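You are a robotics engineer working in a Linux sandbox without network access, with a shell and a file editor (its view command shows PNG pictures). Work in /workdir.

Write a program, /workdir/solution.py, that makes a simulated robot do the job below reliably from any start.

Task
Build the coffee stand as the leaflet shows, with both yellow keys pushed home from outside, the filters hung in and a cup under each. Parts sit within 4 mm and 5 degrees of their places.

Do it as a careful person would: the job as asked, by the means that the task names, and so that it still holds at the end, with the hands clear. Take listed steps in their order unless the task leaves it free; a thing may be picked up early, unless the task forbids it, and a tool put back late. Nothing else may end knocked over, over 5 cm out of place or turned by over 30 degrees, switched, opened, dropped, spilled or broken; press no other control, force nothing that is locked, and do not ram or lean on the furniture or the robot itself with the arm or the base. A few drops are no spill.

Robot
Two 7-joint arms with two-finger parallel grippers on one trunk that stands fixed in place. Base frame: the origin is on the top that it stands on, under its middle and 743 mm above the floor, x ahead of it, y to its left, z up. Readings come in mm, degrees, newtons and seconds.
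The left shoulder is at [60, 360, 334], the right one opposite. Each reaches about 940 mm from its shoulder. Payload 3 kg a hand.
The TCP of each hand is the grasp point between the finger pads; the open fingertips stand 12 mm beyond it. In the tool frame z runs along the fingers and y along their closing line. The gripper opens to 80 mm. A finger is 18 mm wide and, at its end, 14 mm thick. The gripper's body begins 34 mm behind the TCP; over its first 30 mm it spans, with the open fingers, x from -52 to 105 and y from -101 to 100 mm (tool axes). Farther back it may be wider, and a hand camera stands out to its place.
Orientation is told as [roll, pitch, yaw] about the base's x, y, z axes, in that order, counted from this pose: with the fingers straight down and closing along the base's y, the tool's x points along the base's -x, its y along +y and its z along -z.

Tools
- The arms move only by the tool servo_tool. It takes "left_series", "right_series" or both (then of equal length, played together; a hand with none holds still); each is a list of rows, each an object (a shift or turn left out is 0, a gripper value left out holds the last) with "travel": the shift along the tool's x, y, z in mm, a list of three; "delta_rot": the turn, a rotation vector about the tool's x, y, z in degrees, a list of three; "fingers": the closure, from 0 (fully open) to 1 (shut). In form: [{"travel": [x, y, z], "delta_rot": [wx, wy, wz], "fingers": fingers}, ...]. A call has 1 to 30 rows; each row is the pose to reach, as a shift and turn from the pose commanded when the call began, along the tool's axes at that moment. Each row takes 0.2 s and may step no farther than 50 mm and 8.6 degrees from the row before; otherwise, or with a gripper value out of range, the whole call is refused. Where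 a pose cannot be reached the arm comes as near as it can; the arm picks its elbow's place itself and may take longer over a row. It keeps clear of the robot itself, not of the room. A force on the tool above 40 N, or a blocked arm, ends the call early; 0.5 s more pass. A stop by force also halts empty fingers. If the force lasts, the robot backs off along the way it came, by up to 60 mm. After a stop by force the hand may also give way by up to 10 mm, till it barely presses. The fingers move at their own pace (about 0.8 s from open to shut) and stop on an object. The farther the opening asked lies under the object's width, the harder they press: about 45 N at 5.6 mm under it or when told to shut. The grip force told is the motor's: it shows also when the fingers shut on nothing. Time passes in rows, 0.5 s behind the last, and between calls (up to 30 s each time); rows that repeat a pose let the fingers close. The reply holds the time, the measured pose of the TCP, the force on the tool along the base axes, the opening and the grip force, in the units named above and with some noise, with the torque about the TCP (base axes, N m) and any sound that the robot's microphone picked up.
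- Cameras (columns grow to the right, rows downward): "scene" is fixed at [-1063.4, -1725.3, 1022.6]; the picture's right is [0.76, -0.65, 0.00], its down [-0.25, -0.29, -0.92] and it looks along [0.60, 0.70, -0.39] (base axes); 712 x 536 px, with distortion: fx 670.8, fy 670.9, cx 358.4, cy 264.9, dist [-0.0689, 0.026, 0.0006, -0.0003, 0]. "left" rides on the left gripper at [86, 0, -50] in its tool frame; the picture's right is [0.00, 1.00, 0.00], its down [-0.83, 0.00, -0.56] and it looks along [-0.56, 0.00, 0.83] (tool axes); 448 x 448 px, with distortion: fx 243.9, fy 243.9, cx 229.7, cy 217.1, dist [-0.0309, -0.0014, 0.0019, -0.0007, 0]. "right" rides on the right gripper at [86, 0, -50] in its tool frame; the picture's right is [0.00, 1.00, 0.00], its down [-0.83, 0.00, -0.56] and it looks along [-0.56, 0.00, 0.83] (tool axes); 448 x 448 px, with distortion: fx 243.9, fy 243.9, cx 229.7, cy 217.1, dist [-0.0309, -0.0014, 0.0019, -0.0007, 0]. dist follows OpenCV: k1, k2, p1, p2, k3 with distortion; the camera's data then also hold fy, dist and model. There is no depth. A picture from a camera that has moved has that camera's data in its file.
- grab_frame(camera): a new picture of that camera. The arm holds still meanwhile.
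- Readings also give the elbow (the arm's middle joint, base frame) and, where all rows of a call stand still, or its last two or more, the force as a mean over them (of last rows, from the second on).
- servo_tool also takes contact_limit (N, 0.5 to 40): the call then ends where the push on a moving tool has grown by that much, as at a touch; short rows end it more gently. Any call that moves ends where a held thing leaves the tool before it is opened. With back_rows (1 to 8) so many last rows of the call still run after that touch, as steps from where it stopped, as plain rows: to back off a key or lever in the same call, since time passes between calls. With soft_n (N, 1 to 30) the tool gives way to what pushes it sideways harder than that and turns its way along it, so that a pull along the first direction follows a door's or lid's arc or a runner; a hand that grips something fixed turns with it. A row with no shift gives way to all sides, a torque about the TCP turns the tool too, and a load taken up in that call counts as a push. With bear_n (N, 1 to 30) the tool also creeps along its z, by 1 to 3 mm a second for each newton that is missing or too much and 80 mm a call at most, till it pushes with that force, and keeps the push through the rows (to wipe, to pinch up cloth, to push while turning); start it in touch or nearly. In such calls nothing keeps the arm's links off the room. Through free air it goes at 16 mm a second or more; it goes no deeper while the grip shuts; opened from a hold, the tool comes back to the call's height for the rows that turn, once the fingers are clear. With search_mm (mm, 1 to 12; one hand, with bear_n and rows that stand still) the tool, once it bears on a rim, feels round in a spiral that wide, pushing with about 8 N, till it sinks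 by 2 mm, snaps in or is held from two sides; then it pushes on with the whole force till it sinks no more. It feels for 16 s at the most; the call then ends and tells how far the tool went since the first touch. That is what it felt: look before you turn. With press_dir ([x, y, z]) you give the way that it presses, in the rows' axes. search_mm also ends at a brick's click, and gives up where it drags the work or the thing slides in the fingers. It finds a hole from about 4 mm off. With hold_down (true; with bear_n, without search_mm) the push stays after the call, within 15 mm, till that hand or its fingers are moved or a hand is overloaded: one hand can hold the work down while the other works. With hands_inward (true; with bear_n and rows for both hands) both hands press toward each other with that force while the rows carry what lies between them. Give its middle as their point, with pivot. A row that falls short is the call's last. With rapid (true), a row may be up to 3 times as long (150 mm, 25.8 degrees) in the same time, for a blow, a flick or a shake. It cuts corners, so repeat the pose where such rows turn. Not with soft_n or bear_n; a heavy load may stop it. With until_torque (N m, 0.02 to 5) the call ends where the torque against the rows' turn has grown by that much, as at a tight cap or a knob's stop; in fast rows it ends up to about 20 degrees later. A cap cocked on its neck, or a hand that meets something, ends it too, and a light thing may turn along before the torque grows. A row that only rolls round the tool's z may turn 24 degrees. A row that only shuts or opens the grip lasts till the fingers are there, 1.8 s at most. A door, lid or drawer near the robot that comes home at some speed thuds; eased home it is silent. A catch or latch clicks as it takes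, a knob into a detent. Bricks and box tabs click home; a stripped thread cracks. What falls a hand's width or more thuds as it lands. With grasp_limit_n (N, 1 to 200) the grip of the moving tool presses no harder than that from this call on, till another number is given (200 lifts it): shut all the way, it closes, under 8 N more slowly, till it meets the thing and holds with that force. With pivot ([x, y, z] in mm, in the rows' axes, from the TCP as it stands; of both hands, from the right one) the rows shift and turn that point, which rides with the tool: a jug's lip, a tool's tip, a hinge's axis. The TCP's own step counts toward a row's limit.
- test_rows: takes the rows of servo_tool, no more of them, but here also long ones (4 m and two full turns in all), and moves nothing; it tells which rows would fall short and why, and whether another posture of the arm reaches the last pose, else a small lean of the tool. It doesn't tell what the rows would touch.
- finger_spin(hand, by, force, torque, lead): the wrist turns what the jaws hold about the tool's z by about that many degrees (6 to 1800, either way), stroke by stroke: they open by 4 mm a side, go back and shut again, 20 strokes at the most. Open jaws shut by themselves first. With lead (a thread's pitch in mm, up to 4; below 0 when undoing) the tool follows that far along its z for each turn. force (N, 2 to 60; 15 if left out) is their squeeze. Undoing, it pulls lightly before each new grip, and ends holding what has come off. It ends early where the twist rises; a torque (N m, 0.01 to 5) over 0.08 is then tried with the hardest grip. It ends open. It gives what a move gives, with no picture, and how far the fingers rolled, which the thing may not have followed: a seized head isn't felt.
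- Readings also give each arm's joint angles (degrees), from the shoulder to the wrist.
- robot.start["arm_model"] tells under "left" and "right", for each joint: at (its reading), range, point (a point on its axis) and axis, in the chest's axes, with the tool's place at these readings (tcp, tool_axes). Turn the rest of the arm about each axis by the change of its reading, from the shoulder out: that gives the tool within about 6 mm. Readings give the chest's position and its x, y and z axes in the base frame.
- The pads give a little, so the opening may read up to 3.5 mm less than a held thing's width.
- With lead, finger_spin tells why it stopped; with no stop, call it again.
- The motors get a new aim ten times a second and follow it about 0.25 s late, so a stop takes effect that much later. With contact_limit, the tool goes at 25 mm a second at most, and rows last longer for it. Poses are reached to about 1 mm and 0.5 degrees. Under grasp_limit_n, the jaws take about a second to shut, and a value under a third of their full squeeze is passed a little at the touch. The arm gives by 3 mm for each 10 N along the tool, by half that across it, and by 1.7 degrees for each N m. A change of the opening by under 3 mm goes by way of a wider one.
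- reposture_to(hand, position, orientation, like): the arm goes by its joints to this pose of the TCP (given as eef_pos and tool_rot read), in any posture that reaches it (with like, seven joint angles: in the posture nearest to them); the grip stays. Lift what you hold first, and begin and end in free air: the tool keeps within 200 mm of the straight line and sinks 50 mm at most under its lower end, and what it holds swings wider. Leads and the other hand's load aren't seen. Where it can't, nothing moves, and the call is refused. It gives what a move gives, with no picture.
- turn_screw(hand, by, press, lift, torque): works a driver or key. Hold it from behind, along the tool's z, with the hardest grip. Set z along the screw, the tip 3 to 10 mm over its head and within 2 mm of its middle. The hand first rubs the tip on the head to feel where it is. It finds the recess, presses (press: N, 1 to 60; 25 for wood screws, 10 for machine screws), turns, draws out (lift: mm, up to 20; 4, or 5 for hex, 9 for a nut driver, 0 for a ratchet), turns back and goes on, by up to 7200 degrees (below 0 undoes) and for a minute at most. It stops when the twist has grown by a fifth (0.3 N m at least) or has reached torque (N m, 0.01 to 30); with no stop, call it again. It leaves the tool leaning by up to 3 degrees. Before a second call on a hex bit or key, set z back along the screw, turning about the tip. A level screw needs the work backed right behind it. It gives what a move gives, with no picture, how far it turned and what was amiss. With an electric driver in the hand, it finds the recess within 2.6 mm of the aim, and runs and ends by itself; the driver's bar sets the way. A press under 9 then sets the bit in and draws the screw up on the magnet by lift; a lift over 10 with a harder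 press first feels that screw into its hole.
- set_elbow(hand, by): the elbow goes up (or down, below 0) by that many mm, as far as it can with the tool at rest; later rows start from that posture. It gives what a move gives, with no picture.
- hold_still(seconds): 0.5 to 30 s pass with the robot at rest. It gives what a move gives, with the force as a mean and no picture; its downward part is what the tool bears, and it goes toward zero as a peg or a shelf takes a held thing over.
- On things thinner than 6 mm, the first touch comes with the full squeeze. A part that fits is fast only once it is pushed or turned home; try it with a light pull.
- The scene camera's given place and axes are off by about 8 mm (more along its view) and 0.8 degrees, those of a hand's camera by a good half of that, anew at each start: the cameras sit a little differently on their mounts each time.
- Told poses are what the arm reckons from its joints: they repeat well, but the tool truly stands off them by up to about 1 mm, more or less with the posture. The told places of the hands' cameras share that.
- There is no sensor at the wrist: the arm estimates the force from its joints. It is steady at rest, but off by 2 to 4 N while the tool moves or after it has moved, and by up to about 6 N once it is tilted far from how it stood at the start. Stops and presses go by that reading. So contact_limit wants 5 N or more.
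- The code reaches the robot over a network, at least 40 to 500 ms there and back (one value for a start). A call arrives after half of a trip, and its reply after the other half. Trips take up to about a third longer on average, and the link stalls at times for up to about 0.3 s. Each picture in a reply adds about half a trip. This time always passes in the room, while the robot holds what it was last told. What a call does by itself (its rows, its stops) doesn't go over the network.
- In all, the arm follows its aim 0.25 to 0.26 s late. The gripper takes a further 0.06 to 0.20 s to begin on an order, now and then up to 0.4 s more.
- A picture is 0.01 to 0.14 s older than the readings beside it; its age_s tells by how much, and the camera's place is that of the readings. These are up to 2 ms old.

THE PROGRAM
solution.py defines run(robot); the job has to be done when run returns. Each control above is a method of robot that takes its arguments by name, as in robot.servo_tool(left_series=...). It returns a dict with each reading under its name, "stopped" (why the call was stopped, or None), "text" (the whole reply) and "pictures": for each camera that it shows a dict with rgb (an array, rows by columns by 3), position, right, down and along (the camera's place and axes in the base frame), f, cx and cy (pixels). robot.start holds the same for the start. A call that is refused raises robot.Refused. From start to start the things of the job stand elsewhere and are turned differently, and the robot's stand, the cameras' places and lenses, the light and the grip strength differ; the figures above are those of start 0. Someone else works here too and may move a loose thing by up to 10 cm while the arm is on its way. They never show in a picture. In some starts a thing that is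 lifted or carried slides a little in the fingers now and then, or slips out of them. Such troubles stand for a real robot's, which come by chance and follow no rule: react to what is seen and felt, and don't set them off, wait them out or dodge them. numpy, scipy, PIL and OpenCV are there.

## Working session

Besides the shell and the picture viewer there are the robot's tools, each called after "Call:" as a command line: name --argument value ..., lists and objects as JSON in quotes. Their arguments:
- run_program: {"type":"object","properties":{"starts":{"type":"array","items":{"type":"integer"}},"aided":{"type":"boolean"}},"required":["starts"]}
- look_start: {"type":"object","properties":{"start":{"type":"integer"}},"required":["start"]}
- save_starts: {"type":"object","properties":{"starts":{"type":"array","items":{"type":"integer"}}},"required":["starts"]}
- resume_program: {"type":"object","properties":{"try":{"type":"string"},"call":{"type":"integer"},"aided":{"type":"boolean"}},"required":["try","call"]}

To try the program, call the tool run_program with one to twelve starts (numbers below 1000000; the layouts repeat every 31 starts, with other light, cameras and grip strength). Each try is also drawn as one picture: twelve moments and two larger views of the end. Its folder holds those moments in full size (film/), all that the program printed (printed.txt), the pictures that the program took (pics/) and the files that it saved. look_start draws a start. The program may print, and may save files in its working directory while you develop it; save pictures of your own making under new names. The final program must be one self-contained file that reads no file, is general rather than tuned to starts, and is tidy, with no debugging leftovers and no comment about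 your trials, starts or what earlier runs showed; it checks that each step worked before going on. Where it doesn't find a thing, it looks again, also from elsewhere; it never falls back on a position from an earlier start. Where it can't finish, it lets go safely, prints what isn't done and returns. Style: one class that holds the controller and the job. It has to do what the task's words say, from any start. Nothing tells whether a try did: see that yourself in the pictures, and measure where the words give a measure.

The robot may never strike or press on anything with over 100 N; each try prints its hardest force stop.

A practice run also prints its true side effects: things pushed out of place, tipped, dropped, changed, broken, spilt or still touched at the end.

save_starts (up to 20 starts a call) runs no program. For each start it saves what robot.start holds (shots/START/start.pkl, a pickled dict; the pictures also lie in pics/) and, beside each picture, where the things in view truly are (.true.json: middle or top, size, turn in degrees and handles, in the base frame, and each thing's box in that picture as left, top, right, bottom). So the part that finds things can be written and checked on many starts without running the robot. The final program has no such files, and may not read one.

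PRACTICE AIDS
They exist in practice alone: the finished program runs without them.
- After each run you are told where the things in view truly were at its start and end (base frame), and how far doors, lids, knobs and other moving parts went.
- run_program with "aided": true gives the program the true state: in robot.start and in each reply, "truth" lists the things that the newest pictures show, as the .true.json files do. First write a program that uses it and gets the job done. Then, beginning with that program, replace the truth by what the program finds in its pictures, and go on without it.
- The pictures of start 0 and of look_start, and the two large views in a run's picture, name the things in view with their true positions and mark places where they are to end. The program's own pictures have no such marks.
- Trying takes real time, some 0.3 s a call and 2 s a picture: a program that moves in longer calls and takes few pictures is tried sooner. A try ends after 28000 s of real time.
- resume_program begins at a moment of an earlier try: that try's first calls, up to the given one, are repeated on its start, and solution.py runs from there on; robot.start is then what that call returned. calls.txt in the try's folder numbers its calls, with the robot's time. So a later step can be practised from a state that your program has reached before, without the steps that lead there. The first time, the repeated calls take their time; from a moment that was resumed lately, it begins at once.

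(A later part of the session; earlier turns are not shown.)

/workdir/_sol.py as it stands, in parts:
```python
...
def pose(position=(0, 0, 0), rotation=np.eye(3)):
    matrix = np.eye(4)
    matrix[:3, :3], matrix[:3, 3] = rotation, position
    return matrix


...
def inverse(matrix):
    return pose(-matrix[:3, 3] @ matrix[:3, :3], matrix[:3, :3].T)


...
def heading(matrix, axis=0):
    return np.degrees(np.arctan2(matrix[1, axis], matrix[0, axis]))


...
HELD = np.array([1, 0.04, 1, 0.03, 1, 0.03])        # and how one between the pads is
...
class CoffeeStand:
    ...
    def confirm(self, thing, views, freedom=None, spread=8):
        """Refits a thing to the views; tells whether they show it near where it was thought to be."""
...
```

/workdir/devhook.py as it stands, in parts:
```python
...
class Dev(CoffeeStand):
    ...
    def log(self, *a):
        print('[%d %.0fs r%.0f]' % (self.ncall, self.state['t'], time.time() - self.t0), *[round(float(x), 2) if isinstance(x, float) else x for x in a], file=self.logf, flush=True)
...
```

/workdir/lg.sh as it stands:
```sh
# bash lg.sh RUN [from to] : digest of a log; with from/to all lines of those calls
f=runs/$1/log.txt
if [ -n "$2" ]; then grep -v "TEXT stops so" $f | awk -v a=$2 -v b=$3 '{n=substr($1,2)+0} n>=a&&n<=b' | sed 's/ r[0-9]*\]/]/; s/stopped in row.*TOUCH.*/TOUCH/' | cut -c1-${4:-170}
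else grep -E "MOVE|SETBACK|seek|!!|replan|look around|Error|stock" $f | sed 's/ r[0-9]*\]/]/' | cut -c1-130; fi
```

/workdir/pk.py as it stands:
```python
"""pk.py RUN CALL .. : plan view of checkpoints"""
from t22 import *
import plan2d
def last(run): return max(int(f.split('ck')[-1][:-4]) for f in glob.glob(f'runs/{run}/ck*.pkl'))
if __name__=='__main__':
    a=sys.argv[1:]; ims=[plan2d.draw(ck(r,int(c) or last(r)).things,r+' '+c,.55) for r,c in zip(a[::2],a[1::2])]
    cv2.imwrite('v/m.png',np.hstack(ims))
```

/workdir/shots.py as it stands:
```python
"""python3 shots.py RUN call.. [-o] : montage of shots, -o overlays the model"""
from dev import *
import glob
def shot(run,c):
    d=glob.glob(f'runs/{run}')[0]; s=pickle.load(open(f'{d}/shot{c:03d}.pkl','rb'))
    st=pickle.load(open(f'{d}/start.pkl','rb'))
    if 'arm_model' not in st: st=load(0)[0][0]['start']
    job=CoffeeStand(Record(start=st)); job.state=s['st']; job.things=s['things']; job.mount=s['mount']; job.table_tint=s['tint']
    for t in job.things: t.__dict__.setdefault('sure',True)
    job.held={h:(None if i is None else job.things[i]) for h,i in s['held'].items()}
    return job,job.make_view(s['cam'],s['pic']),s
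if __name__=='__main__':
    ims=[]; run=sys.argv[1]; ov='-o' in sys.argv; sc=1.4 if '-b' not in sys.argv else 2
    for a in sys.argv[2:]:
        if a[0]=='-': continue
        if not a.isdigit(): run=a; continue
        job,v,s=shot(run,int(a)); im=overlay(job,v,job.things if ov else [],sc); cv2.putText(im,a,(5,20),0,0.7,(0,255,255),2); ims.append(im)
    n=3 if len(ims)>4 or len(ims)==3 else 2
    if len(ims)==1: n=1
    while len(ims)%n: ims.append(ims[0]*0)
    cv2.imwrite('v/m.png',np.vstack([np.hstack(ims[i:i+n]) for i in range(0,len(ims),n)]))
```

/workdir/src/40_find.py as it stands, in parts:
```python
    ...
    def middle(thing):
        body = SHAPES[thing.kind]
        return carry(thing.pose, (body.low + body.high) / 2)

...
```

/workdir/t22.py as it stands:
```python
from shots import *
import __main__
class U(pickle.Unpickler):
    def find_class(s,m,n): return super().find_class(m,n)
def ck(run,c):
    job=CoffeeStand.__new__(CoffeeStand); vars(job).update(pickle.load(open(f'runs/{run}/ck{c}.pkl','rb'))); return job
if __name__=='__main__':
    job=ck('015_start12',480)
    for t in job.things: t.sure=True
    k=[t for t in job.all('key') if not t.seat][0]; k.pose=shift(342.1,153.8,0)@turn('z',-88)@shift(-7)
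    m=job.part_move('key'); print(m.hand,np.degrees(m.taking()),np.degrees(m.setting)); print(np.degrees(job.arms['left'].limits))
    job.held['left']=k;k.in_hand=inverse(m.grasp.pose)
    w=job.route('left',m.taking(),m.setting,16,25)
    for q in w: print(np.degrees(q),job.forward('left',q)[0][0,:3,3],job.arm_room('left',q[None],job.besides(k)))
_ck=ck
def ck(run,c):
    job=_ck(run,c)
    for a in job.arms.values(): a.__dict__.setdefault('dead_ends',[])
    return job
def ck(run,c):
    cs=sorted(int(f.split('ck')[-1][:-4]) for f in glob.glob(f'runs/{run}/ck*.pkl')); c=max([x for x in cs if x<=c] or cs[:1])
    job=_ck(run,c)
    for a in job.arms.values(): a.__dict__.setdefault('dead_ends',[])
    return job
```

```bash
cd /workdir; bash lg.sh 020_start39 105 200 190 | grep -v "look\|repos\|CHECK" | head -70; sed -n 113,123p runs/020_start39/calls.txt | cut -c1-200
```

```text
[105 178s] confirm key 0.13 320 [20.8 25.5]
[105 178s] seek key False [ 586.4 -540.6   11.1] [-0. -0.  1.] 0.13 False
[105 178s]     truth [([632.0, -296.0, 14.0], -136.0, 0), ([460.0, -456.0, 11.0], 91.0, 0)] [([203.0, -111.0, 15.0], -178.0)] mine [([460.1, -455.7, 11.0], -89), ([586.4, -540.6, 11.1], -122
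[105 178s] MOVE base left to None False [274.8 129.1  -0. ] cost 0.5 w 43
[107 185s]   servo l  [ 95.3 763.  459.5] F [-0.7 -0.8  1.3] op 59.8 
[111 192s] confirm base 0.75 227 [0.2 0.2]
[112 194s]   servo l  [ 203.3 -119.2   81.3] F [ 1.2 -1.2  0.9] op 59.8 
[113 196s]   servo l contac=7 [ 203.1 -110.9   41.2] F [-0.1 -0.3  1. ] op 59.8 TOUCH
[114 198s]   servo l  [ 202.7 -111.    41.3] F [-3.2  0.8  1.6] op 41.9 
[115 199s]   servo l  [ 203.4 -110.5   46.2] F [  0.4   1.  -11.9] op 41.9 
[118 204s]   servo l  [208.  -96.9  55.8] F [ 0.6 -0.3 -0.5] op 41.6 
[119 205s]   servo l  [208.  -96.9  55.8] F [ 0.6 -0.2 -0.5] op 59.8 
[120 206s]   servo l  [ 208.2 -102.6   80.6] F [ 0.6  0.1 -1.2] op 59.8 
[121 207s]   servo l  [ 208.7 -114.1  144.2] F [ 0.7 -0.1 -1.2] op 59.8 
[121 207s] SETBACK the base slipped out of the fingers
[122 209s]   servo l  [ 208.7 -114.2  143.9] F [ 1.  -0.3 -1.2] op 79.8 
[129 216s] confirm base 0.88 508 [6.2 0.2]
[129 216s] seek base True [ 205.7 -102.8   15. ] [ 0. -0.  1.] 0.88 False
[129 216s]     truth [([207.0, -102.0, 15.0], -178.0, 0)] [([207.0, -102.0, 15.0], -178.0)] mine [([205.7, -102.8, 15.0], 2)]
[129 216s] MOVE base left to None False [265.7 137.2  -0. ] cost 1.1 w 43
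[130 219s]   servo l  [ 186.6 -152.2  220.9] F [-0.8 -0.5 -1. ] op 59.8 
[132 220s] confirm base 0.87 215 [1.6 0. ]
[133 222s]   servo l  [ 207.  -112.6   80.9] F [0.6 0.5 0.2] op 59.8 
[134 225s]   servo l contac=7 [ 207.5 -103.9   41.2] F [-0.4  0.7  0.3] op 59.8 TOUCH
[135 226s]   servo l  [ 206.6 -104.1   41.1] F [-3.3  1.8  0. ] op 41.9 
[136 228s]   servo l  [ 207.1 -104.6   49.9] F [ -0.1  -0.9 -12.3] op 41.9 
[139 232s]   servo l  [209.8 -95.6  54.6] F [-0.1 -0.7  0.9] op 42.4 
[140 233s]   servo l  [209.8 -95.6  54.6] F [-0.1 -0.7  0.8] op 60.3 
[141 234s]   servo l  [ 210.2 -100.1   78.9] F [ 0.1 -1.1 -1. ] op 60.3 
[142 236s]   servo l  [ 210.5 -113.7  142.8] F [-0.1 -0.7 -1.6] op 60.3 
[142 236s] SETBACK the base slipped out of the fingers
[143 237s]   servo l  [ 210.4 -113.8  142.7] F [-0.4 -0.3 -1.3] op 80.1 
[150 245s] confirm base 0.82 501 [6.4 0.5]
[150 245s] seek base True [ 208.3 -102.3   15. ] [0. 0. 1.] 0.82 False
[150 245s]     truth [([209.0, -102.0, 15.0], -177.0, 0)] [([209.0, -102.0, 15.0], -177.0)] mine [([208.3, -102.3, 15.0], 3)]
[150 245s] MOVE base right to None False [268.3 137.7  -0. ] cost 1.1 w 43
[154 254s]   servo r  [  96.2 -762.3  459.9] F [ 1.  -1.7  0.1] op 59.8 
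[158 260s] confirm base 0.64 227 [0.5 0. ]
[159 262s]   servo r  [206.9 -85.3  79.1] F [ 0.3  0.1 -0.7] op 59.8 
[160 265s]   servo r contac=7 [ 208.8 -102.9   42.1] F [-0.1 -2.   0.7] op 59.8 TOUCH
[161 266s]   servo r  [ 208.6 -102.8   42. ] F [-0.2 -1.9  0.1] op 41.9 
[162 268s]   servo r  [ 208.8 -102.1   51.7] F [ -0.2   0.5 -10.4] op 41.9 
[165 274s]   servo r  [220.2 -54.8  50.9] F [-0.1  1.3 -1.5] op 41.6 
[166 275s]   servo r  [220.2 -54.8  50.9] F [-0.2  1.2 -1.4] op 59.8 
[167 277s]   servo r  [219.3 -44.4  73.2] F [-0.1 -0.6 -1.1] op 59.8 
[168 278s]   servo r  [215.  -18.4 133.6] F [ 0.7 -1.5 -0.8] op 59.8 
[168 278s] SETBACK the base slipped out of the fingers
[169 279s]   servo r  [215.2 -18.5 133.4] F [ 0.8 -1.4 -0.8] op 79.8 
[176 286s] confirm base 0.88 539 [18.4  2. ]
[176 286s] seek base True [215.2 -72.6  15. ] [ 0. -0.  1.] 0.88 False
[176 286s]     truth [([216.0, -74.0, 15.0], -175.0, 0)] [([216.0, -74.0, 15.0], -175.0)] mine [([215.2, -72.6, 15.0], 6)]
[176 286s] MOVE base right to None False [275.2 143.4  -0. ] cost 1.4 w 43
[177 288s]   servo r  [285.4  40.2 196.1] F [-1.2 -2.8 -0.8] op 59.8 
[180 292s] confirm base 0.88 209 [1. 0.]
[181 293s]   servo r  [213.7 -55.7  78.6] F [-1.4 -0.2 -0.4] op 59.8 
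[182 296s]   servo r contac=7 [216.  -71.6  42. ] F [-0.8  0.   1.9] op 59.8 TOUCH
[183 298s]   servo r  [215.8 -71.3  42.6] F [-0.5 -0.7  5.6] op 41.9 
[186 302s]   servo r  [215.9 -71.2  49.9] F [ 0.3 -0.9  0.4] op 41.6 
[187 304s]   servo r  [215.8 -71.2  49.9] F [ 0.2 -0.7  0.3] op 59.5 
[188 305s]   servo r  [215.1 -61.8  73. ] F [-0.2 -0.9  0.8] op 59.5 
[189 306s]   servo r  [212.4 -33.9 132.7] F [ 1.2 -0.1 -1.4] op 59.5 
[189 306s] SETBACK the base slipped out of the fingers
[190 307s]   servo r  [212.3 -33.8 132.3] F [ 1.3 -0.4 -1.4] op 79.6 
[197 315s] confirm base 0.82 535 [3.8 0.1]
[197 315s] seek base True [214.8 -75.   15. ] [0. 0. 1.] 0.82 False
[197 315s]     truth [([216.0, -75.0, 15.0], -174.0, 0)] [([216.0, -75.0, 15.0], -174.0)] mine [([214.8, -75.0, 15.0], 6)]
[197 315s] confirm cup 0.71 161 [0.8 0.2]
[197 315s] MOVE base left to None False [274.8 141.   -0. ] cost 2.4 w 43
113 196.2 s servo_tool
114 197.9 s servo_tool
115 199.3 s servo_tool
116 200.9 s servo_tool
117 202.5 s hold_still
118 203.7 s servo_tool
119 204.9 s servo_tool
120 206.3 s servo_tool
121 207.4 s servo_tool
122 208.7 s servo_tool
123 210.1 s reposture_to
```

```bash
cd /workdir; for r in runs/020* runs/017*; do grep -B3 "SETBACK the .* slipped" $r/log.txt | grep "left the tool\|SETBACK" | sed "s/ r[0-9]*\]/]/; s/stopped in row/row/" | cut -c1-170 | sed "s|^|${r:14} |"; done | head -120
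```

```text
31 [185 405s] SETBACK the upright slipped out of the fingers
34 [95 183s] SETBACK the base slipped out of the fingers
34 [119 225s] SETBACK the base slipped out of the fingers
36 [54 104s] SETBACK the board slipped out of the fingers
36 [462 679s] SETBACK the cup slipped out of the fingers
36 [495 745s] SETBACK the cup slipped out of the fingers
36 [527 796s] SETBACK the key slipped out of the fingers
36 [907 1479s] SETBACK the rack slipped out of the fingers
39 [90 158s] SETBACK the key slipped out of the fingers
39 [121 207s] SETBACK the base slipped out of the fingers
39 [142 236s] SETBACK the base slipped out of the fingers
39 [168 278s] SETBACK the base slipped out of the fingers
39 [189 306s] SETBACK the base slipped out of the fingers
39 [372 623s] SETBACK the cup slipped out of the fingers
39 [398 674s] SETBACK the cup slipped out of the fingers
39 [449 755s] SETBACK the board slipped out of the fingers
41 [47 85s] SETBACK the board slipped out of the fingers
41 [169 284s] SETBACK the base slipped out of the fingers
41 [764 1153s] SETBACK the filter slipped out of the fingers
46 [333 537s] SETBACK the key slipped out of the fingers
46 [357 570s] SETBACK the key slipped out of the fingers
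47 [72 130s] SETBACK the filter slipped out of the fingers
47 [255 438s] SETBACK the cup slipped out of the fingers
47 [281 483s] SETBACK the cup slipped out of the fingers
47 [1343 2210s] SETBACK the key slipped out of the fingers
47 [1741 2869s] SETBACK the key slipped out of the fingers
47 [2070 3307s] SETBACK the rack slipped out of the fingers
35 [160 274s] SETBACK the base slipped out of the fingers
35 [189 324s] SETBACK the base slipped out of the fingers
40 [160 244s] SETBACK the upright slipped out of the fingers
40 [201 318s] SETBACK the upright slipped out of the fingers
40 [230 361s] SETBACK the upright slipped out of the fingers
51 [45 79s] SETBACK the board slipped out of the fingers
51 [68 114s] SETBACK holding the cup has slid in the fingers
51 [72 123s] SETBACK the cup slipped out of the fingers
51 [315 528s] SETBACK the cup slipped out of the fingers
54 [69 128s] SETBACK the base slipped out of the fingers
54 [275 544s] SETBACK the upright slipped out of the fingers
54 [531 991s] SETBACK holding something is in the way of the filter
54 [534 998s] SETBACK the filter slipped out of the fingers
56 [170 298s] SETBACK the upright slipped out of the fingers
56 [197 344s] SETBACK the upright slipped out of the fingers
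56 [222 388s] SETBACK the upright slipped out of the fingers
56 [649 1094s] SETBACK the filter slipped out of the fingers
59 [136 258s] SETBACK the base slipped out of the fingers
59 [200 380s] SETBACK the upright slipped out of the fingers
59 [227 433s] SETBACK the upright slipped out of the fingers
59 [255 487s] SETBACK the upright slipped out of the fingers
59 [338 643s] SETBACK the cup slipped out of the fingers
59 [510 958s] SETBACK the key slipped out of the fingers
59 [579 1086s] SETBACK the filter slipped out of the fingers
```

```bash
cd /workdir; bash lg.sh 020_start47 347 492 200 | grep -v "repos\|CHECK\|  look" | head -120
```

```text
[347 584s] stand [('ba', 0.66, 147)] [ 0.2 -0.1] 0.0
[347 584s] confirm cup 0.87 254 [3.7 2.7]
[347 584s] sits cup True 2.5 2.7
[347 584s]     truth [([307.0, -56.0, 56.0], 177.0, 0), ([307.0, 46.0, 56.0], -179.0, 0)] [([317.0, -4.0, 15.0], -90.0)] mine [([309.3, 46.1, 56.9], -178), ([307.5, -56.8, 55.9], -180)]
[347 584s] set cup True [1.2 0.2]
[347 584s]     truth [([307.0, -56.0, 56.0], 177.0, 0), ([307.0, 46.0, 56.0], -179.0, 0)] [([317.0, -4.0, 15.0], -90.0)] mine [([307.0, 47.2, 55.9], -180), ([307.5, -56.8, 55.9], -180)]
[347 584s] MOVE board left to -1 True [317.6  -4.8 200. ] cost 0.3 w 38
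[352 594s]   servo l  [ 95.4 763.3 459.4] F [-0.6  1.2 -1.8] op 59.8 
[355 599s] confirm board 0.85 333 [1.5 0. ]
[356 601s]   servo l  [478.  414.9  52.8] F [-1.2  1.5 -0.3] op 59.8 
[357 603s]   servo l contac=7 [479.  415.1  13.7] F [-0.7  1.  -0.9] op 59.8 
[358 605s]   servo l  [478.7 415.   14.7] F [ 0.7  0.7 -1.8] op 36.0 
[359 606s]   servo l contac=25 [478.8 414.5  24.3] F [-0.5  1.3 -5.7] op 36.0 
[360 608s]   servo l  [478.8 415.3 105.1] F [-1.   1.8 -4.7] op 36.0 
[363 612s] confirm board 0.82 183 [2.  0.3]
[363 612s] stand [('ba', 0.47, 96)] [-0.4 -0.1] 0.0
[364 613s]   servo l  [316.9  -5.4 300.9] F [-0.6  0.9 -5.1] op 36.0 
[365 614s]   servo l  [317.6  -4.4 265.6] F [-0.9  0.2 -3. ] op 36.0 
[366 614s] confirm board 0.83 184 [0.1 0. ]
[366 614s] stand [('ba', 0.43, 78)] [-0.5 -0. ] 0.1
[367 615s]   servo l  [316.7  -4.4 265.6] F [-0.2  1.  -3.5] op 36.0 
[368 617s]   servo l contac=10 [316.6  -4.4 243.8] F [ 0.2  0.6 -3.2] op 36.0 TOUCH
[368 617s] sink short [0 0] 27.99
[369 618s]   servo l bear_n=20 [317.6  -6.2 242.5] F [-1.   1.6 16.8] op 36.4 
[370 635s]   servo l bear_n=25 search=3 [319.2  -6.  241.5] F [-2.3  0.8  3.1] op 36.4 
[370 635s]      TEXT the left tool went since the first touch: [1.6, 0.2, -0.9]
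[370 635s] plug short after press 25.69 [ 2.2 -1.4 25.7]
[371 637s]   servo l  [319.2  -4.7 262.5] F [ 0.4  0.  -5.3] op 36.4 
[372 638s]   servo l  [318.7  -3.9 298.8] F [ 0.1  1.  -6.1] op 36.4 
[372 638s] SETBACK holding the board does not go home
[374 639s] confirm board 0.34 178 [1.3 3.3]
[374 639s] !! in-hand search 0.6 [12.6  8.4]
[374 639s] stand [('ba', 0.46, 70)] [-0.3 -0. ] 0.0
[375 641s]   servo l  [324.4  -5.  289.6] F [-2.   0.7 -4. ] op 36.4 
[376 642s]   servo l  [325.7  -4.4 255.1] F [-1.1  1.6 -2.6] op 36.4 
[377 642s] confirm board 0.59 169 [2.6 5.1]
[377 642s] !! in-hand search 0.59 [2.6 5.1]
[378 646s]   servo l  [318.8  -4.9 299.7] F [-0.4  1.5 -5.8] op 36.4 
[378 646s] SETBACK holding the board has slid in the fingers
[380 646s] confirm board 0.62 168 [0.5 0.7]
[380 646s] !! in-hand search 0.62 [0.5 0.7]
[380 646s] stand [('ba', 0.69, 72)] [-0.3 -0.1] 0.0
[381 648s]   servo l  [327.   -4.5 289.1] F [ 0.7  0.8 -4.7] op 36.4 
[382 649s]   servo l  [326.1  -3.8 254.5] F [-0.6  1.6 -4. ] op 36.4 
[383 649s] confirm board 0.63 170 [0.2 0.1]
[383 649s] !! in-hand search 0.63 [0.2 0.1]
[383 649s] stand [('ba', 0.63, 76)] [-0.2 -0.1] 0.0
[384 651s]   servo l  [327.   -3.9 254.8] F [-0.7  0.9 -4.2] op 36.4 
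[385 654s]   servo l contac=10 [326.4  -2.8 209.6] F [-0.7  1.4 -1.8] op 38.1 TOUCH
[385 654s] sink short [0 0] 5.19
[386 656s]   servo l bear_n=20 [328.3  -3.6 201.6] F [ 0.6  1.5 12.5] op 38.4 
[386 656s] plug short after press -2.92 [ 1.5  0.6 -2.9]
[387 657s]   servo l  [326.5  -3.8 194.8] F [-0.6  0.7 -1.8] op 60.5 
[388 658s]   servo l  [328.1  -4.  220.1] F [-1.2  1.8 -2.2] op 60.5 
[389 659s]   servo l  [333.5  -9.1 291.5] F [-0.3  1.6 -2.2] op 60.5 
[390 659s] stand [('ba', 0.65, 88), ('bo', 0.27, 314)] [0.3 0.1] 0.0
[390 659s] confirm board 0.39 314 [9.  1.1]
[390 659s] sits board False 0.0 0.0
[390 659s]     truth [([400.0, -43.0, 29.0], -90.0, 27)] [([317.0, -4.0, 15.0], -90.0)] mine [([317.9, -4.7, 207.0], 90)]
[390 659s] set board False [0.2 0. ]
[390 659s]     truth [([400.0, -43.0, 29.0], -90.0, 27)] [([317.0, -4.0, 15.0], -90.0)] mine [([317.6, -4.8, 207.0], 90)]
[391 661s]   servo l  [333.5  -9.3 291.1] F [-0.3  1.4 -1.9] op 79.9 
[398 668s] stand [('ba', 0.68, 121), ('bo', 0.23, 635)] [ 0.1 -0. ] 0.0
[398 668s] confirm board 0.29 634 [5.3 4. ]
[398 668s] sits board False 0.0 0.0
[398 668s]     truth [([400.0, -43.0, 29.0], -90.0, 27)] [([317.0, -4.0, 15.0], -90.0)] mine [([317.7, -4.8, 207.0], 90)]
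[406 684s] confirm board 0.86 871 [0.4 0.1]
[406 684s] seek board True [399.8 -43.7  27.6] [-0.   0.5  0.9] 0.86 False
[406 684s]     truth [([400.0, -43.0, 29.0], -90.0, 27)] [([317.0, -4.0, 15.0], -90.0)] mine [([399.8, -43.7, 27.6], 90)]
[406 684s] MOVE board right to -1 True [317.6  -4.8 200. ] cost 1.0 w 38
[407 687s]   servo r  [ 443.2 -133.1  218.2] F [ 0.6  2.1 -0.6] op 59.8 
[409 688s] confirm board 0.85 334 [1.3 0. ]
[410 690s]   servo r  [422.1 -43.8  69.9] F [0.3 1.5 1.8] op 59.8 
[411 692s]   servo r contac=7 [404.5 -43.7  33.4] F [0.1 1.5 1.4] op 59.8 
[412 694s]   servo r  [404.8 -43.9  33.1] F [0.8 1.4 1.9] op 36.0 
[413 695s]   servo r contac=25 [404.2 -43.1  43.3] F [ 2.2  1.4 -3.8] op 36.0 
[414 697s]   servo r  [404.7 -44.7 123.3] F [ 0.2  1.5 -3.1] op 36.0 
[417 700s] confirm board 0.35 175 [1.9 0.3]
[417 700s] !! in-hand search 0.78 [7.  1.1]
[417 700s] stand [('ba', 0.53, 114)] [-0.3 -0. ] 0.0
[418 702s]   servo r  [318.2  -4.7 305.7] F [-0.9  0.4 -2.2] op 36.0 
[419 703s]   servo r  [317.   -4.3 270.6] F [-2.8  0.9 -3.8] op 36.0 
[420 703s] confirm board 0.78 199 [0.  0.1]
[420 703s] stand [('ba', 0.43, 91)] [-0.4 -0.1] 0.0
[421 704s]   servo r  [318.   -4.7 270.5] F [-1.2  0.8 -3.1] op 36.0 
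[422 707s]   servo r contac=10 [317.9  -5.1 218.8] F [-0.8  1.8  0.7] op 36.0 
[422 707s] sink short [0 0] -2.03
[423 708s]   servo r bear_n=20 [318.5  -4.9 205.9] F [ 0.3 -3.7  9.2] op 36.4 
[423 708s] plug short after press -14.93 [  0.7   0.1 -14.9]
[424 711s]   servo r  [318.2  -6.8 207.6] F [-0.9  2.   0.4] op 60.2 
[425 712s]   servo r  [317.8  -4.9 226.5] F [-0.7  0.1  1.5] op 60.2 
[426 713s]   servo r  [320.6  -6.6 295.6] F [-1.6  0.5 -0.6] op 60.2 
[427 713s] stand [('ba', 0.36, 85), ('bo', 0.25, 310)] [-0.3  0. ] 0.0
[427 713s] confirm board 0.45 309 [6.6 4.4]
[427 713s] sits board True 6.7 4.4
[427 713s]     truth [([317.0, -14.0, 191.0], -90.0, 8)] [([317.0, -4.0, 15.0], -90.0)] mine [([312.0, -7.6, 209.2], 88)]
[427 713s] set board True [0.5 0. ]
[427 713s]     truth [([317.0, -14.0, 191.0], -90.0, 8)] [([317.0, -4.0, 15.0], -90.0)] mine [([317.6, -4.8, 207.0], 90)]
[428 715s]   servo r  [320.7  -6.7 295.7] F [-3.2  0.6  0.2] op 79.9 
[442 737s] confirm base 0.78 323 [1.2 0.1]
[442 737s] seek base True [318.8  -5.   15. ] [-0. -0.  1.] 0.78 False
[442 737s]     truth [([317.0, -4.0, 15.0], -90.0, 0)] [([317.0, -4.0, 15.0], -90.0)] mine [([318.8, -5.0, 15.0], 90)]
[442 737s] MOVE key right to 1 True [318.5 127.  214. ] cost 1.0 w 16
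[446 746s]   servo r  [  95.8 -763.9  459.4] F [-2.3  0.2  2.3] op 34.0 
[449 750s] confirm key 0.83 117 [0.6 0.3]
[450 752s]   servo r  [ 455.7 -231.1   54.7] F [-1.6  1.7  0.9] op 34.0 
[451 754s]   servo r contac=7 [ 467.2 -230.6   15.5] F [-0.9  1.6  0.4] op 34.0 
[452 756s]   servo r  [ 467.2 -230.5   15.5] F [-1.1  1.6  0.4] op 15.6 
[453 757s]   servo r contac=25 [ 466.9 -230.5   25.8] F [-2.4  1.3 -0.2] op 15.6 
[454 758s]   servo r  [ 467.  -230.2  105.6] F [-2.2 -1.1  0.3] op 16.0 
[458 764s] confirm key 0.57 172 [18.6  0.2]
[458 764s] !! in-hand search 0.77 [10.1 25.5]
[458 764s] SETBACK holding the key has slid in the fingers
[460 766s] confirm key 0.78 141 [0.4 0.1]
[460 766s] stand [('ba', 0.05, 2), ('cu', 0.15, 61), ('cu', 0.0, 0), ('up', 0.48, 59), ('up', 0.0, 0), ('bo', 0.2, 133)] [-0.2  0.8] 0.1
[461 768s]   servo r  [318.2 186.7 282.6] F [-0.1 -0.2  1. ] op 15.3 
[462 769s]   servo r  [317.  186.8 235.7] F [-2.4  1.9  1.8] op 15.3 
[463 769s] confirm key 0.75 140 [0.2 0. ]
[463 769s] stand [('ba', 0.0, 0), ('cu', 0.0, 0), ('cu', 0.0, 0), ('up', 0.29, 129), ('up', 0.0, 0), ('bo', 0.22, 134)] [-0.1 -0.7] 0.0
[464 770s]   servo r  [317.4 184.7 282.9] F [-1.8  1.2 -0.4] op 15.3 
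```

```bash
cd /workdir; bash lg.sh 020_start39 458 580 200 | grep -v "repos\|CHECK\|  look" | head -110
```

```text
[458 765s] confirm board 0.93 680 [4.9 0.1]
[458 765s] seek board True [513.4 407.3   7.2] [ 0. -0.  1.] 0.93 False
[458 765s]     truth [([513.0, 408.0, 7.0], 125.0, 0)] [([275.0, 142.0, 15.0], -150.0)] mine [([513.4, 407.3, 7.2], 125)]
[458 765s] MOVE board left to -1 True [274.1 141.6 200. ] cost 1.7 w 38
[459 766s]   servo l  [444.3 504.3 188. ] F [-1.1  0.5  1.1] op 60.1 
[462 770s] confirm board 0.93 329 [1.2 0.1]
[463 772s]   servo l  [524.8 416.6  52.6] F [-1.5  1.4  3. ] op 60.1 
[464 774s]   servo l contac=7 [512.6 407.5  16.5] F [0.3 0.6 2.8] op 60.1 
[465 776s]   servo l  [512.7 407.5  16.3] F [-0.1  0.1  2.1] op 35.9 
[466 777s]   servo l contac=25 [512.7 407.8  27. ] F [-1.2 -0.3 -2.3] op 35.9 
[467 779s]   servo l  [512.4 408.3 106.1] F [-0.4  0.1 -1.7] op 35.9 
[472 785s] confirm board 0.73 48 [5.9 6.1]
[472 785s] stand [('ba', 0.55, 56)] [ 0.2 -0.2] 0.0
[473 786s]   servo l  [272.2 144.1 302.4] F [ 0.3 -1.  -3.6] op 35.9 
[474 787s]   servo l  [272.6 145.2 266.3] F [ 0.9  0.  -3.6] op 35.9 
[475 787s] confirm board 0.72 48 [4.4 0.2]
[475 787s] stand [('ba', 0.44, 51)] [ 0.2 -0.3] 0.0
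[476 788s]   servo l  [269.8 148.3 267.3] F [ 1.  -0.6 -3.2] op 35.9 
[477 790s]   servo l contac=10 [270.1 148.2 260.3] F [-0.6 -0.1 -3.6] op 35.9 TOUCH
[477 790s] sink short [0 0] 43.11
[478 790s]   servo l  [269.8 148.6 266.8] F [-0.4 -0.7 -4.4] op 35.9 
[479 791s]   servo l  [271.9 149.7 266.8] F [-0.9 -0.8 -4.7] op 35.9 
[480 793s]   servo l contac=10 [271.9 150.  257.3] F [ 0.8 -0.3 -3.2] op 35.9 TOUCH
[480 793s] sink short [2.2 0. ] 40.12
[481 794s]   servo l  [271.6 149.1 263.8] F [ 0.2 -0.4 -5.3] op 35.9 
[482 794s]   servo l  [270.5 150.9 263.7] F [ 0.6 -1.6 -5. ] op 35.9 
[483 796s]   servo l contac=10 [270.3 150.8 254.9] F [ 0.7  0.1 -4.3] op 35.9 TOUCH
[483 796s] sink short [1.1 1.9] 37.75
[484 797s]   servo l  [270.2 151.  261.5] F [ 0.2 -0.5 -5. ] op 35.9 
[485 797s]   servo l  [267.9 149.6 261.4] F [ 1.5 -0.5 -4.5] op 35.9 
[486 799s]   servo l contac=10 [268.1 149.2 254.1] F [ 0.3 -0.1 -3.9] op 35.9 TOUCH
[486 799s] sink short [-1.1  1.9] 36.95
[487 800s]   servo l  [268.3 150.2 260.4] F [ 0.7 -0.9 -5.2] op 35.9 
[488 800s]   servo l  [268.5 147.  260.6] F [ 0.8  0.6 -4. ] op 35.9 
[489 802s]   servo l contac=10 [268.2 146.  251.8] F [-0.1 -0.9 -3. ] op 35.9 TOUCH
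[489 802s] sink short [-2.2  0. ] 34.58
[490 803s]   servo l  [267.9 146.7 257.9] F [-0.1 -0.7 -5.3] op 35.9 
[491 804s]   servo l  [269.7 146.  258. ] F [-0.7 -0.1 -5. ] op 35.9 
[492 805s]   servo l contac=10 [269.9 146.5 250.1] F [-0.9 -0.8 -4.3] op 35.9 TOUCH
[492 805s] sink short [-1.1 -1.9] 32.88
[493 806s]   servo l  [269.6 146.1 256.1] F [-0.8 -0.4 -4.7] op 35.9 
[494 807s]   servo l  [272.7 147.9 256.2] F [-0.4  0.2 -3.9] op 35.9 
[495 808s]   servo l contac=10 [272.3 146.8 249.4] F [ 0.6  0.9 -2.2] op 35.9 TOUCH
[495 808s] sink short [ 1.1 -1.9] 32.25
[496 809s]   servo l  [272.  147.5 255.5] F [ 1.  -0.3 -4.3] op 35.9 
[497 810s]   servo l  [272.5 151.4 255.5] F [ 1.5 -0.5 -4.1] op 35.9 
[498 811s]   servo l contac=10 [272.5 151.  248.7] F [ 0.6  0.2 -2.7] op 35.9 TOUCH
[498 811s] sink short [3.4 1.9] 31.51
[499 813s]   servo l bear_n=20 [273.5 149.8 247.9] F [-0.9  1.1 16.7] op 35.9 
[500 830s]   servo l bear_n=25 search=3 [275.5 149.8 248.4] F [-1.1  0.8  6.8] op 35.9 
[500 830s]      TEXT the left tool went since the first touch: [2.5, -0.2, 0.5]
[500 830s] plug short after press 31.25 [ 5.7  1.3 31.3]
[501 831s]   servo l  [276.2 150.2 264.9] F [ 0.5  0.6 -4.3] op 35.9 
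[502 832s]   servo l  [273.1 141.9 301.3] F [ 0.2 -0.5 -5.1] op 35.9 
[502 832s] SETBACK holding the board does not go home
[504 833s] confirm board 0.31 49 [1.  0.1]
[504 833s] !! in-hand search 0.59 [ 6.1 12.3]
[504 833s] stand [('ba', 0.51, 46)] [ 0.2 -0.3] 0.0
[505 835s]   servo l  [269.3 149.4 305.7] F [ 0.6  0.2 -5.4] op 35.9 
[506 836s]   servo l  [269.4 149.9 270.6] F [-0.7  0.5 -3.2] op 35.9 
[507 836s] confirm board 0.63 201 [7.4 1.9]
[507 836s] !! in-hand search 0.63 [7.4 1.9]
[507 836s] stand [('ba', 0.45, 68)] [ 0.3 -0.2] 0.0
[508 838s]   servo l  [266.3 154.2 269.2] F [ 0.  -0.7 -3.7] op 35.9 
[509 840s]   servo l contac=10 [265.9 155.4 244.6] F [ 0.1 -0.6 -2.9] op 35.9 TOUCH
[509 840s] sink short [0 0] 25.67
[510 842s]   servo l bear_n=20 [268.  154.  243.6] F [-1.   1.3 18.6] op 35.9 
[511 859s]   servo l bear_n=25 search=3 [270.4 154.5 244.3] F [-1.   1.2  6.3] op 35.9 
[511 859s]      TEXT the left tool went since the first touch: [2.6, 0.3, 0.5]
[511 859s] plug short after press 25.43 [ 4.4 -0.7 25.4]
[512 860s]   servo l  [269.7 154.7 266.1] F [-0.6  1.1 -5.3] op 35.9 
[513 862s]   servo l  [270.3 148.4 302.4] F [ 0.8  0.2 -5.3] op 35.9 
[513 862s] SETBACK holding the board does not go home
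[515 863s] confirm board 0.65 204 [4.2 2.2]
[515 863s] !! in-hand search 0.65 [4.2 2.2]
[515 863s] stand [('ba', 0.24, 59)] [ 0.2 -0.3] 0.0
[516 864s]   servo l  [264.2 158.  305.2] F [ 1.  -0.7 -4.1] op 35.9 
[517 866s]   servo l  [263.8 158.7 270.4] F [-0.5  0.1 -2. ] op 35.9 
[518 866s] confirm board 0.68 205 [8.9 2.7]
[518 866s] !! in-hand search 0.68 [8.9 2.7]
[518 866s] stand [('ba', 0.46, 64)] [ 0.2 -0.3] 0.0
[519 867s]   servo l  [261.1 164.9 269.4] F [-0.2 -0.8 -3. ] op 35.9 
[520 869s]   servo l contac=10 [261.6 164.1 248.3] F [ 0.1 -0.7 -2.9] op 35.9 TOUCH
[520 869s] sink short [0 0] 28.67
[521 871s]   servo l bear_n=20 [262.7 162.6 247.9] F [-0.9  1.9 16.1] op 35.9 
[522 888s]   servo l bear_n=25 search=3 [264.4 163.4 248.5] F [ 0.3 -0.2  4.1] op 35.9 
[522 888s]      TEXT the left tool went since the first touch: [1.9, 0.8, 0.5]
[522 888s] plug short after press 28.73 [ 4.3 -1.1 28.7]
[523 889s]   servo l  [263.9 164.5 267.4] F [ 0.2 -0.8 -4.6] op 35.9 
[524 890s]   servo l  [266.6 155.1 303.2] F [-0.1  0.3 -4.9] op 35.9 
[524 890s] SETBACK holding the board does not go home
[529 898s] confirm board 0.33 201 [6.7 1.7]
[529 898s] !! in-hand search 0.33 [0. 0.]
[530 899s]   servo l  [491.6 378.7 109.9] F [-2.4  0.6 -2.3] op 35.9 
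[531 901s]   servo l  [490.3 378.4  45.2] F [-0.8 -0.6  0.7] op 35.6 
[532 903s]   servo l contac=6 [490.8 378.3  25.6] F [-1.2  0.3 -2.7] op 35.6 TOUCH
[532 903s] down short 5.78
[533 904s]   servo l  [491.2 378.2  25.8] F [-0.9  0.7  0.8] op 59.5 
[534 905s]   servo l  [499.9 384.7  48.5] F [-1.7  0.   1.8] op 59.5 
[535 906s]   servo l  [522.  398.6 107.9] F [-1.6 -0.2  2. ] op 59.5 
[536 906s] confirm board 0.36 330 [9.8 0.7]
[536 906s] set board False [0. 0.]
[536 906s]     truth [([492.0, 379.0, 7.0], 122.0, 0)] [([275.0, 141.0, 15.0], -150.0)] mine [([514.1, 393.4, 7.0], 123)]
[537 908s]   servo l  [522.1 398.4 107.5] F [-1.4 -0.3  1.8] op 79.6 
[543 914s] confirm board 0.94 663 [27.6  0.5]
[543 914s] seek board True [491.1 378.1   7. ] [ 0. -0.  1.] 0.94 False
[543 914s]     truth [([492.0, 379.0, 7.0], 122.0, 0)] [([275.0, 141.0, 15.0], -150.0)] mine [([491.1, 378.1, 7.0], 122)]
[543 914s] MOVE board left to -1 True [274.1 141.6 200. ] cost 2.3 w 38
[544 915s]   servo l  [499.3 325.8 209.8] F [ 1.3  0.4 -2.3] op 59.5 
[548 920s] confirm board 0.91 333 [0.4 0. ]
```

```bash
cd /workdir; python3 shots.py 020_start47 366 374 383 398 420 427 -o; grep -A1 "set upright" runs/020_start47/log.txt | cut -c1-220 | head
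```

```text
[211 363s r675] set upright True [1.1 0.1]
[211 363s r675]     truth [([358.0, 273.0, 7.0], -11.0, 90), ([318.0, -129.0, 124.0], -90.0, 0)] [([317.0, -4.0, 15.0], -90.0)] mine [([358.2, 272.0, 7.0], -11), ([317.4, -130.2, 124.0], -151)]
--
[240 409s r741] set upright True [0. 0.]
[240 409s r741]     truth [([317.0, 120.0, 124.0], 90.0, 0), ([318.0, -129.0, 124.0], -90.0, 0)] [([317.0, -4.0, 15.0], -90.0)] mine [([316.7, 119.8, 124.0], -151), ([317.4, -130.2, 124.0], -151)]
```

View /workdir/v/m.png

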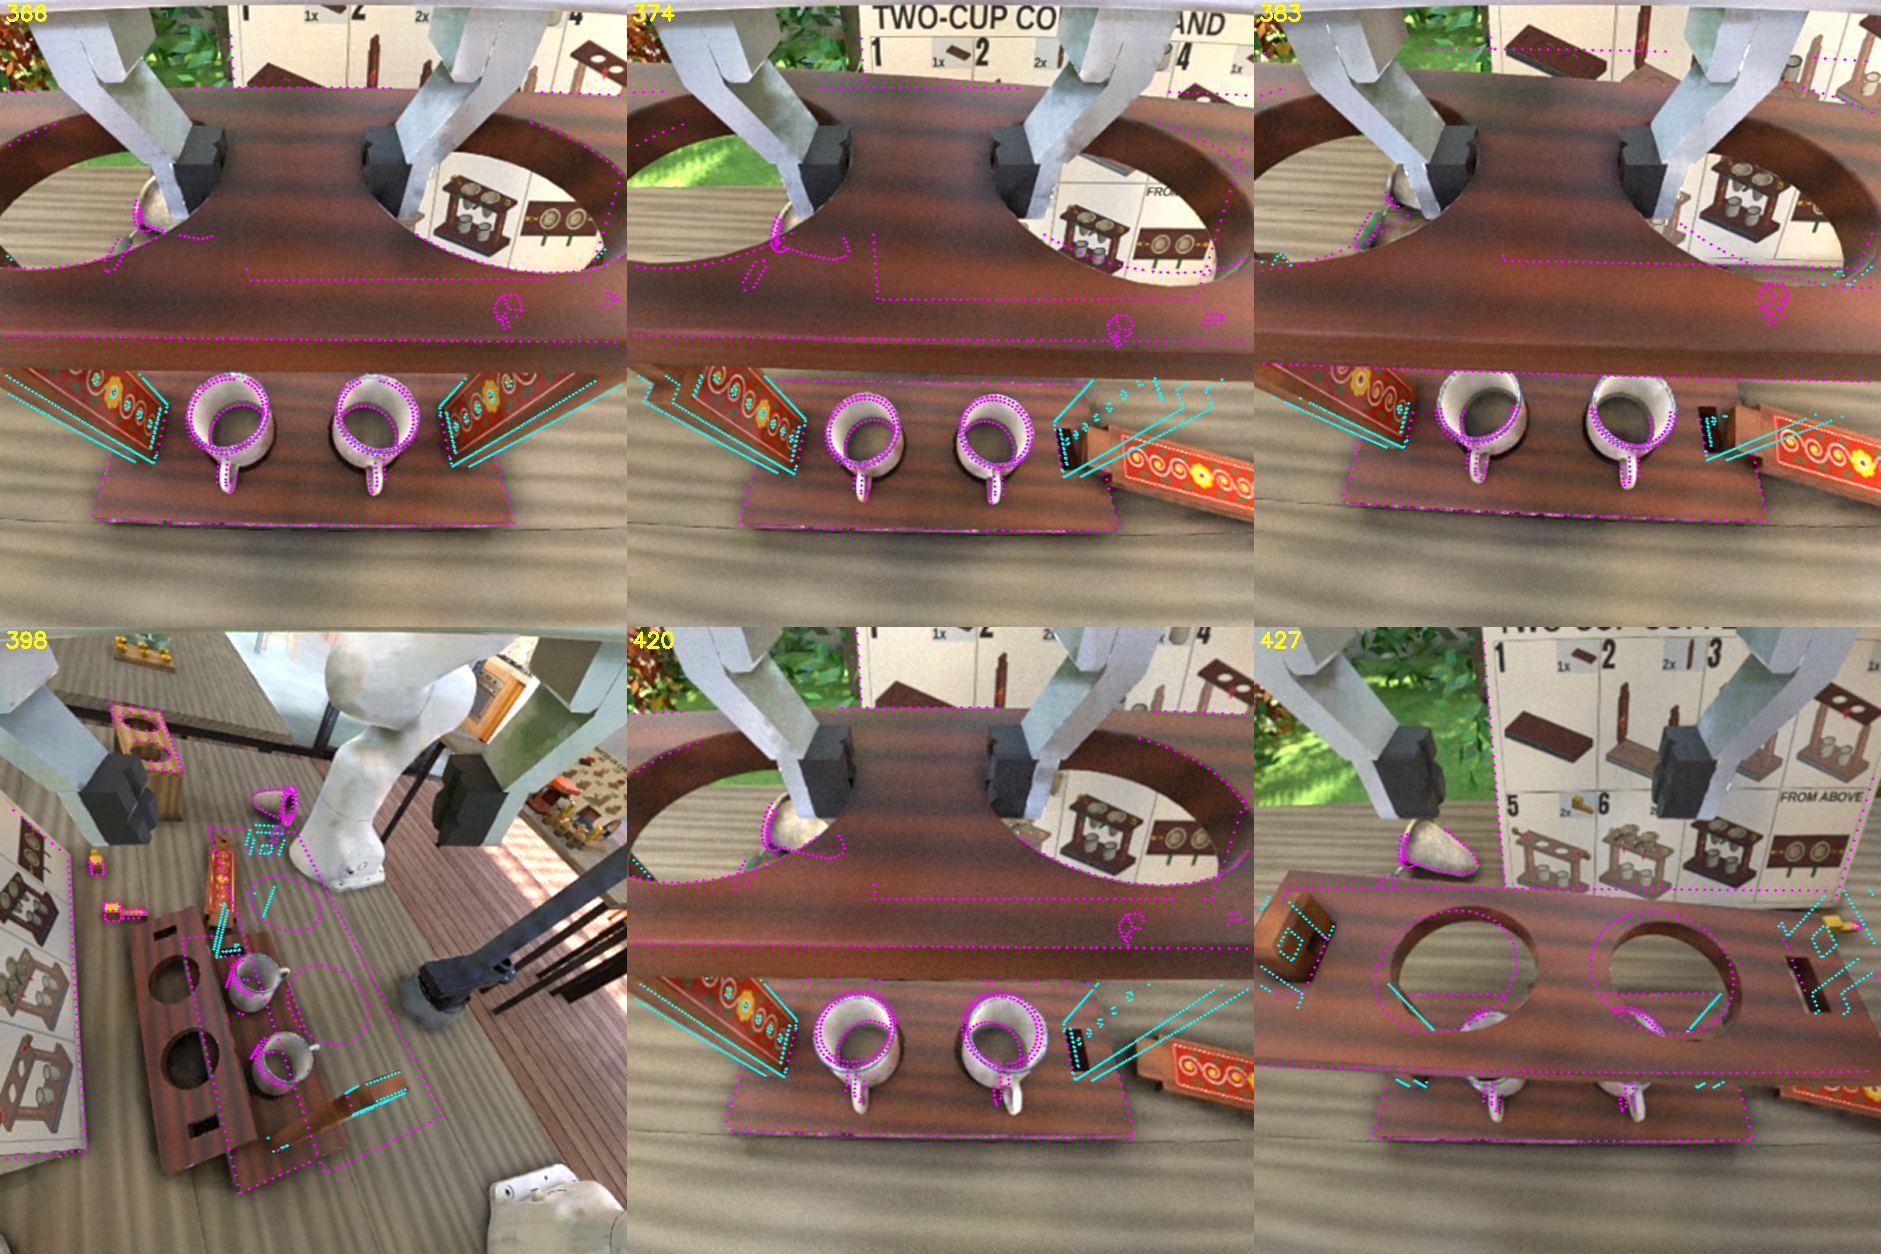

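```bash
cd /workdir; cat > t43.py <<'E'
"""board insertions: estimate against truth"""
from pk import *
import re,os
kind=sys.argv[1]
for r in sorted(glob.glob('runs/0[12]*')):
    if not os.path.exists(r+'/log.txt') or r[5:8]<sys.argv[2]: continue
    L=open(r+'/log.txt').read().splitlines(); on=False; lastlook=None; first=False; conf=''
    for l in L:
        if 'MOVE' in l: on=f'MOVE {kind}' in l and 'None' not in l
        m=re.match(r'\[(\d+) ',l)
        if not m or not on: continue
        if 'confirm '+kind in l: lastlook=int(m[1]); first=True; conf=l.split(kind)[1]
        if 'sink short' in l and first:
            first=False
            try: job,v,s=shot(r[5:],lastlook)
            except Exception as e: continue
            h=s['cam']; th=job.held[h]; T=[t for t in s['truth'] or [] if KIND[t['name']]==kind]
            if th is None or not T: continue
            job.check_hold=None; job.confirm(th,[v],HELD); t=min(T,key=lambda t:np.linalg.norm(job.middle(th)-t['centre']))
            tl=inverse(th.pose)@v.tool
            B=[t for t in s['truth'] if KIND[t['name']]=='base']; U=[(t['centre'],t['tilt']) for t in s['truth'] if KIND[t['name']]=='upright']
            print(r[5:],lastlook,h[0],'grasp tilt',np.degrees(np.arcsin(tl[2,0])).round(),'err',((job.middle(th)-t['centre'])@th.pose[:3,:3]).round(1),'tilt',round(np.degrees(np.arccos(th.pose[2,2])),1),t['tilt'],'dyaw',round((heading(th.pose)-t['yaw']+90)%180-90,1),conf[:10],'->',l.split()[-1],[u[1] for u in U])
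        if ('plug short' in l) and on: print('        plug',l.split('press')[1])
E
python3 t43.py board 013
```

```text
Traceback (most recent call last):
  File "/workdir/t43.py", line 23, in <module>
    if ('plug short' in l) and on: print('        plug',l.split('press')[1])
                                                        ~~~~~~~~~~~~~~~~^^^
IndexError: list index out of range
```

```bash
cd /workdir; sed -i "s/l.split('press')\[1\]/l.split('short')[1]/" t43.py; python3 t43.py board 014
```

```text
        plug  -0.09
        plug  after press -0.39 [ 0.4 -1.6 -0.4]
        plug  -0.84
        plug  after press -0.84 [ 0.6 -1.1 -0.8]
        plug  (0, 0) -0.15
        plug  after press -0.25 [ 0.5 -1.  -0.3]
        plug  (0, 0) -0.19
        plug  after press -0.59 [ 1.  -1.2 -0.6]
        plug  (0, 0) -1.03
        plug  after press -1.33 [ 1.  -1.6 -1.3]
017_start33 363 l grasp tilt -0.0 err [ 0.3 -1.6 -0.8] tilt 0.2 0 dyaw 0.4  0.69 181  -> -0.57 [0, 0]
        plug  after press -0.56 [ 1.  -1.5 -0.6]
017_start35 460 l grasp tilt 25.0 err [-0.1  0.8 -1. ] tilt 0.2 1 dyaw 0.3  0.69 173  -> -0.6 [0, 0]
        plug  after press -0.8 [ 1.4 -0.9 -0.8]
017_start51 446 r grasp tilt -0.0 err [ 0.5  1.8 -0.3] tilt 0.1 0 dyaw 0.0  0.84 196  -> 0.07 [0, 0]
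        plug  after press -0.53 [ 1.8  1.9 -0.5]
017_start54 397 l grasp tilt -25.0 err [-0.6 -3.4 -0.9] tilt 0.1 0 dyaw 0.2  0.9 164 [ -> 36.96 [0, 0]
        plug  after press -0.67 [-0.5 -0.6 -0.7]
017_start56 391 l grasp tilt 25.0 err [-0.1 -0.7 -1.2] tilt 0.2 1 dyaw -0.2  0.89 213  -> -0.97 [0, 0]
        plug  after press -1.27 [ 1.  -0.6 -1.3]
017_start59 466 r grasp tilt -4.0 err [-0.9 -0.4 -0.1] tilt 0.4 0 dyaw -0.2  0.89 216  -> -0.36 [0, 0]
        plug  after press -0.48 [ 1.2  1.4 -0.5]
020_start31 348 l grasp tilt 0.0 err [-0.4 -0.1 -0.7] tilt 0.3 0 dyaw -0.1  0.89 197  -> -0.36 [0, 0]
        plug  after press -0.86 [ 1.1 -2.  -0.9]
020_start34 304 l grasp tilt -0.0 err [-0.3 -0.9  0. ] tilt 0.3 0 dyaw 0.7  0.76 208  -> -0.19 [0, 0]
        plug  after press -0.09 [ 0.9 -1.8 -0.1]
020_start37 361 r grasp tilt 12.0 err [ 0.9  1.1 -0.3] tilt 0.4 0 dyaw 0.4  0.69 180  -> -0.55 [0, 0]
        plug  after press -0.64 [ 1.2  1.4 -0.6]
020_start39 475 l grasp tilt -30.0 err [ -0.3 -10.4   4.1] tilt 0.4 6 dyaw 0.6  0.72 48 [ -> 43.11 [0, 0]
        plug  after press 31.25 [ 5.7  1.3 31.3]
020_start39 507 l grasp tilt -20.0 err [  0.6 -10.9   0.8] tilt 2.1 49 dyaw -0.1  0.63 201  -> 25.67 [0, 1]
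        plug  after press 25.43 [ 4.4 -0.7 25.4]
020_start39 518 l grasp tilt -25.0 err [ -0.2 -22.1   0.8] tilt 2.6 46 dyaw -0.5  0.68 205  -> 28.67 [0, 0]
        plug  after press 28.73 [ 4.3 -1.1 28.7]
020_start39 561 l grasp tilt 12.0 err [ 0.4  0.7 -0.6] tilt 0.2 0 dyaw -0.1  0.79 212  -> -0.55 [0, 0]
        plug  after press -0.75 [ 1.  -1.5 -0.7]
020_start41 521 l grasp tilt -5.0 err [-0.8  9.3  7.8] tilt 0.2 5 dyaw -0.2  0.79 182  -> 46.56 [0, 0]
020_start41 584 l grasp tilt 4.0 err [-0.2 -0.9  4.5] tilt 0.0 19 dyaw -0.1  0.65 188  -> 0.58 [0, 0]
        plug  after press 0.58 [-0.  -2.   0.6]
020_start42 422 r grasp tilt 0.0 err [ 0.   1.2 -0.7] tilt 0.1 0 dyaw -0.3  0.86 201  -> -0.75 [0, 0]
        plug  after press -0.75 [ 1.6  2.2 -0.7]
020_start45 480 r grasp tilt 24.0 err [ 0.1  1.  -0.9] tilt 0.4 1 dyaw -0.3  0.87 184  -> -0.89 [0, 0]
        plug  after press -0.89 [ 1.5  0.8 -0.9]
020_start46 278 l grasp tilt -0.0 err [-0.1 -0.2 -0.1] tilt 0.4 1 dyaw -0.3  0.88 201  -> 0.02 [0, 0]
        plug  after press -0.18 [ 0.7 -1.1 -0.2]
020_start47 366 l grasp tilt -0.0 err [-0.6 -1.7 -1.2] tilt 0.1 0 dyaw 0.1  0.83 184  -> 27.99 [0, 0]
        plug  after press 25.69 [ 2.2 -1.4 25.7]
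020_start47 383 l grasp tilt 3.0 err [-0.6  8.4  9.1] tilt 0.2 4 dyaw -1.5  0.63 170  -> 5.19 [0, 98]
        plug  after press -2.92 [ 1.5  0.6 -2.9]
020_start47 420 r grasp tilt 1.0 err [-0.6 -1.5 -1.2] tilt 0.3 0 dyaw 0.2  0.78 199  -> -2.03 [0, 90]
        plug  after press -14.93 [  0.7   0.1 -14.9]
```

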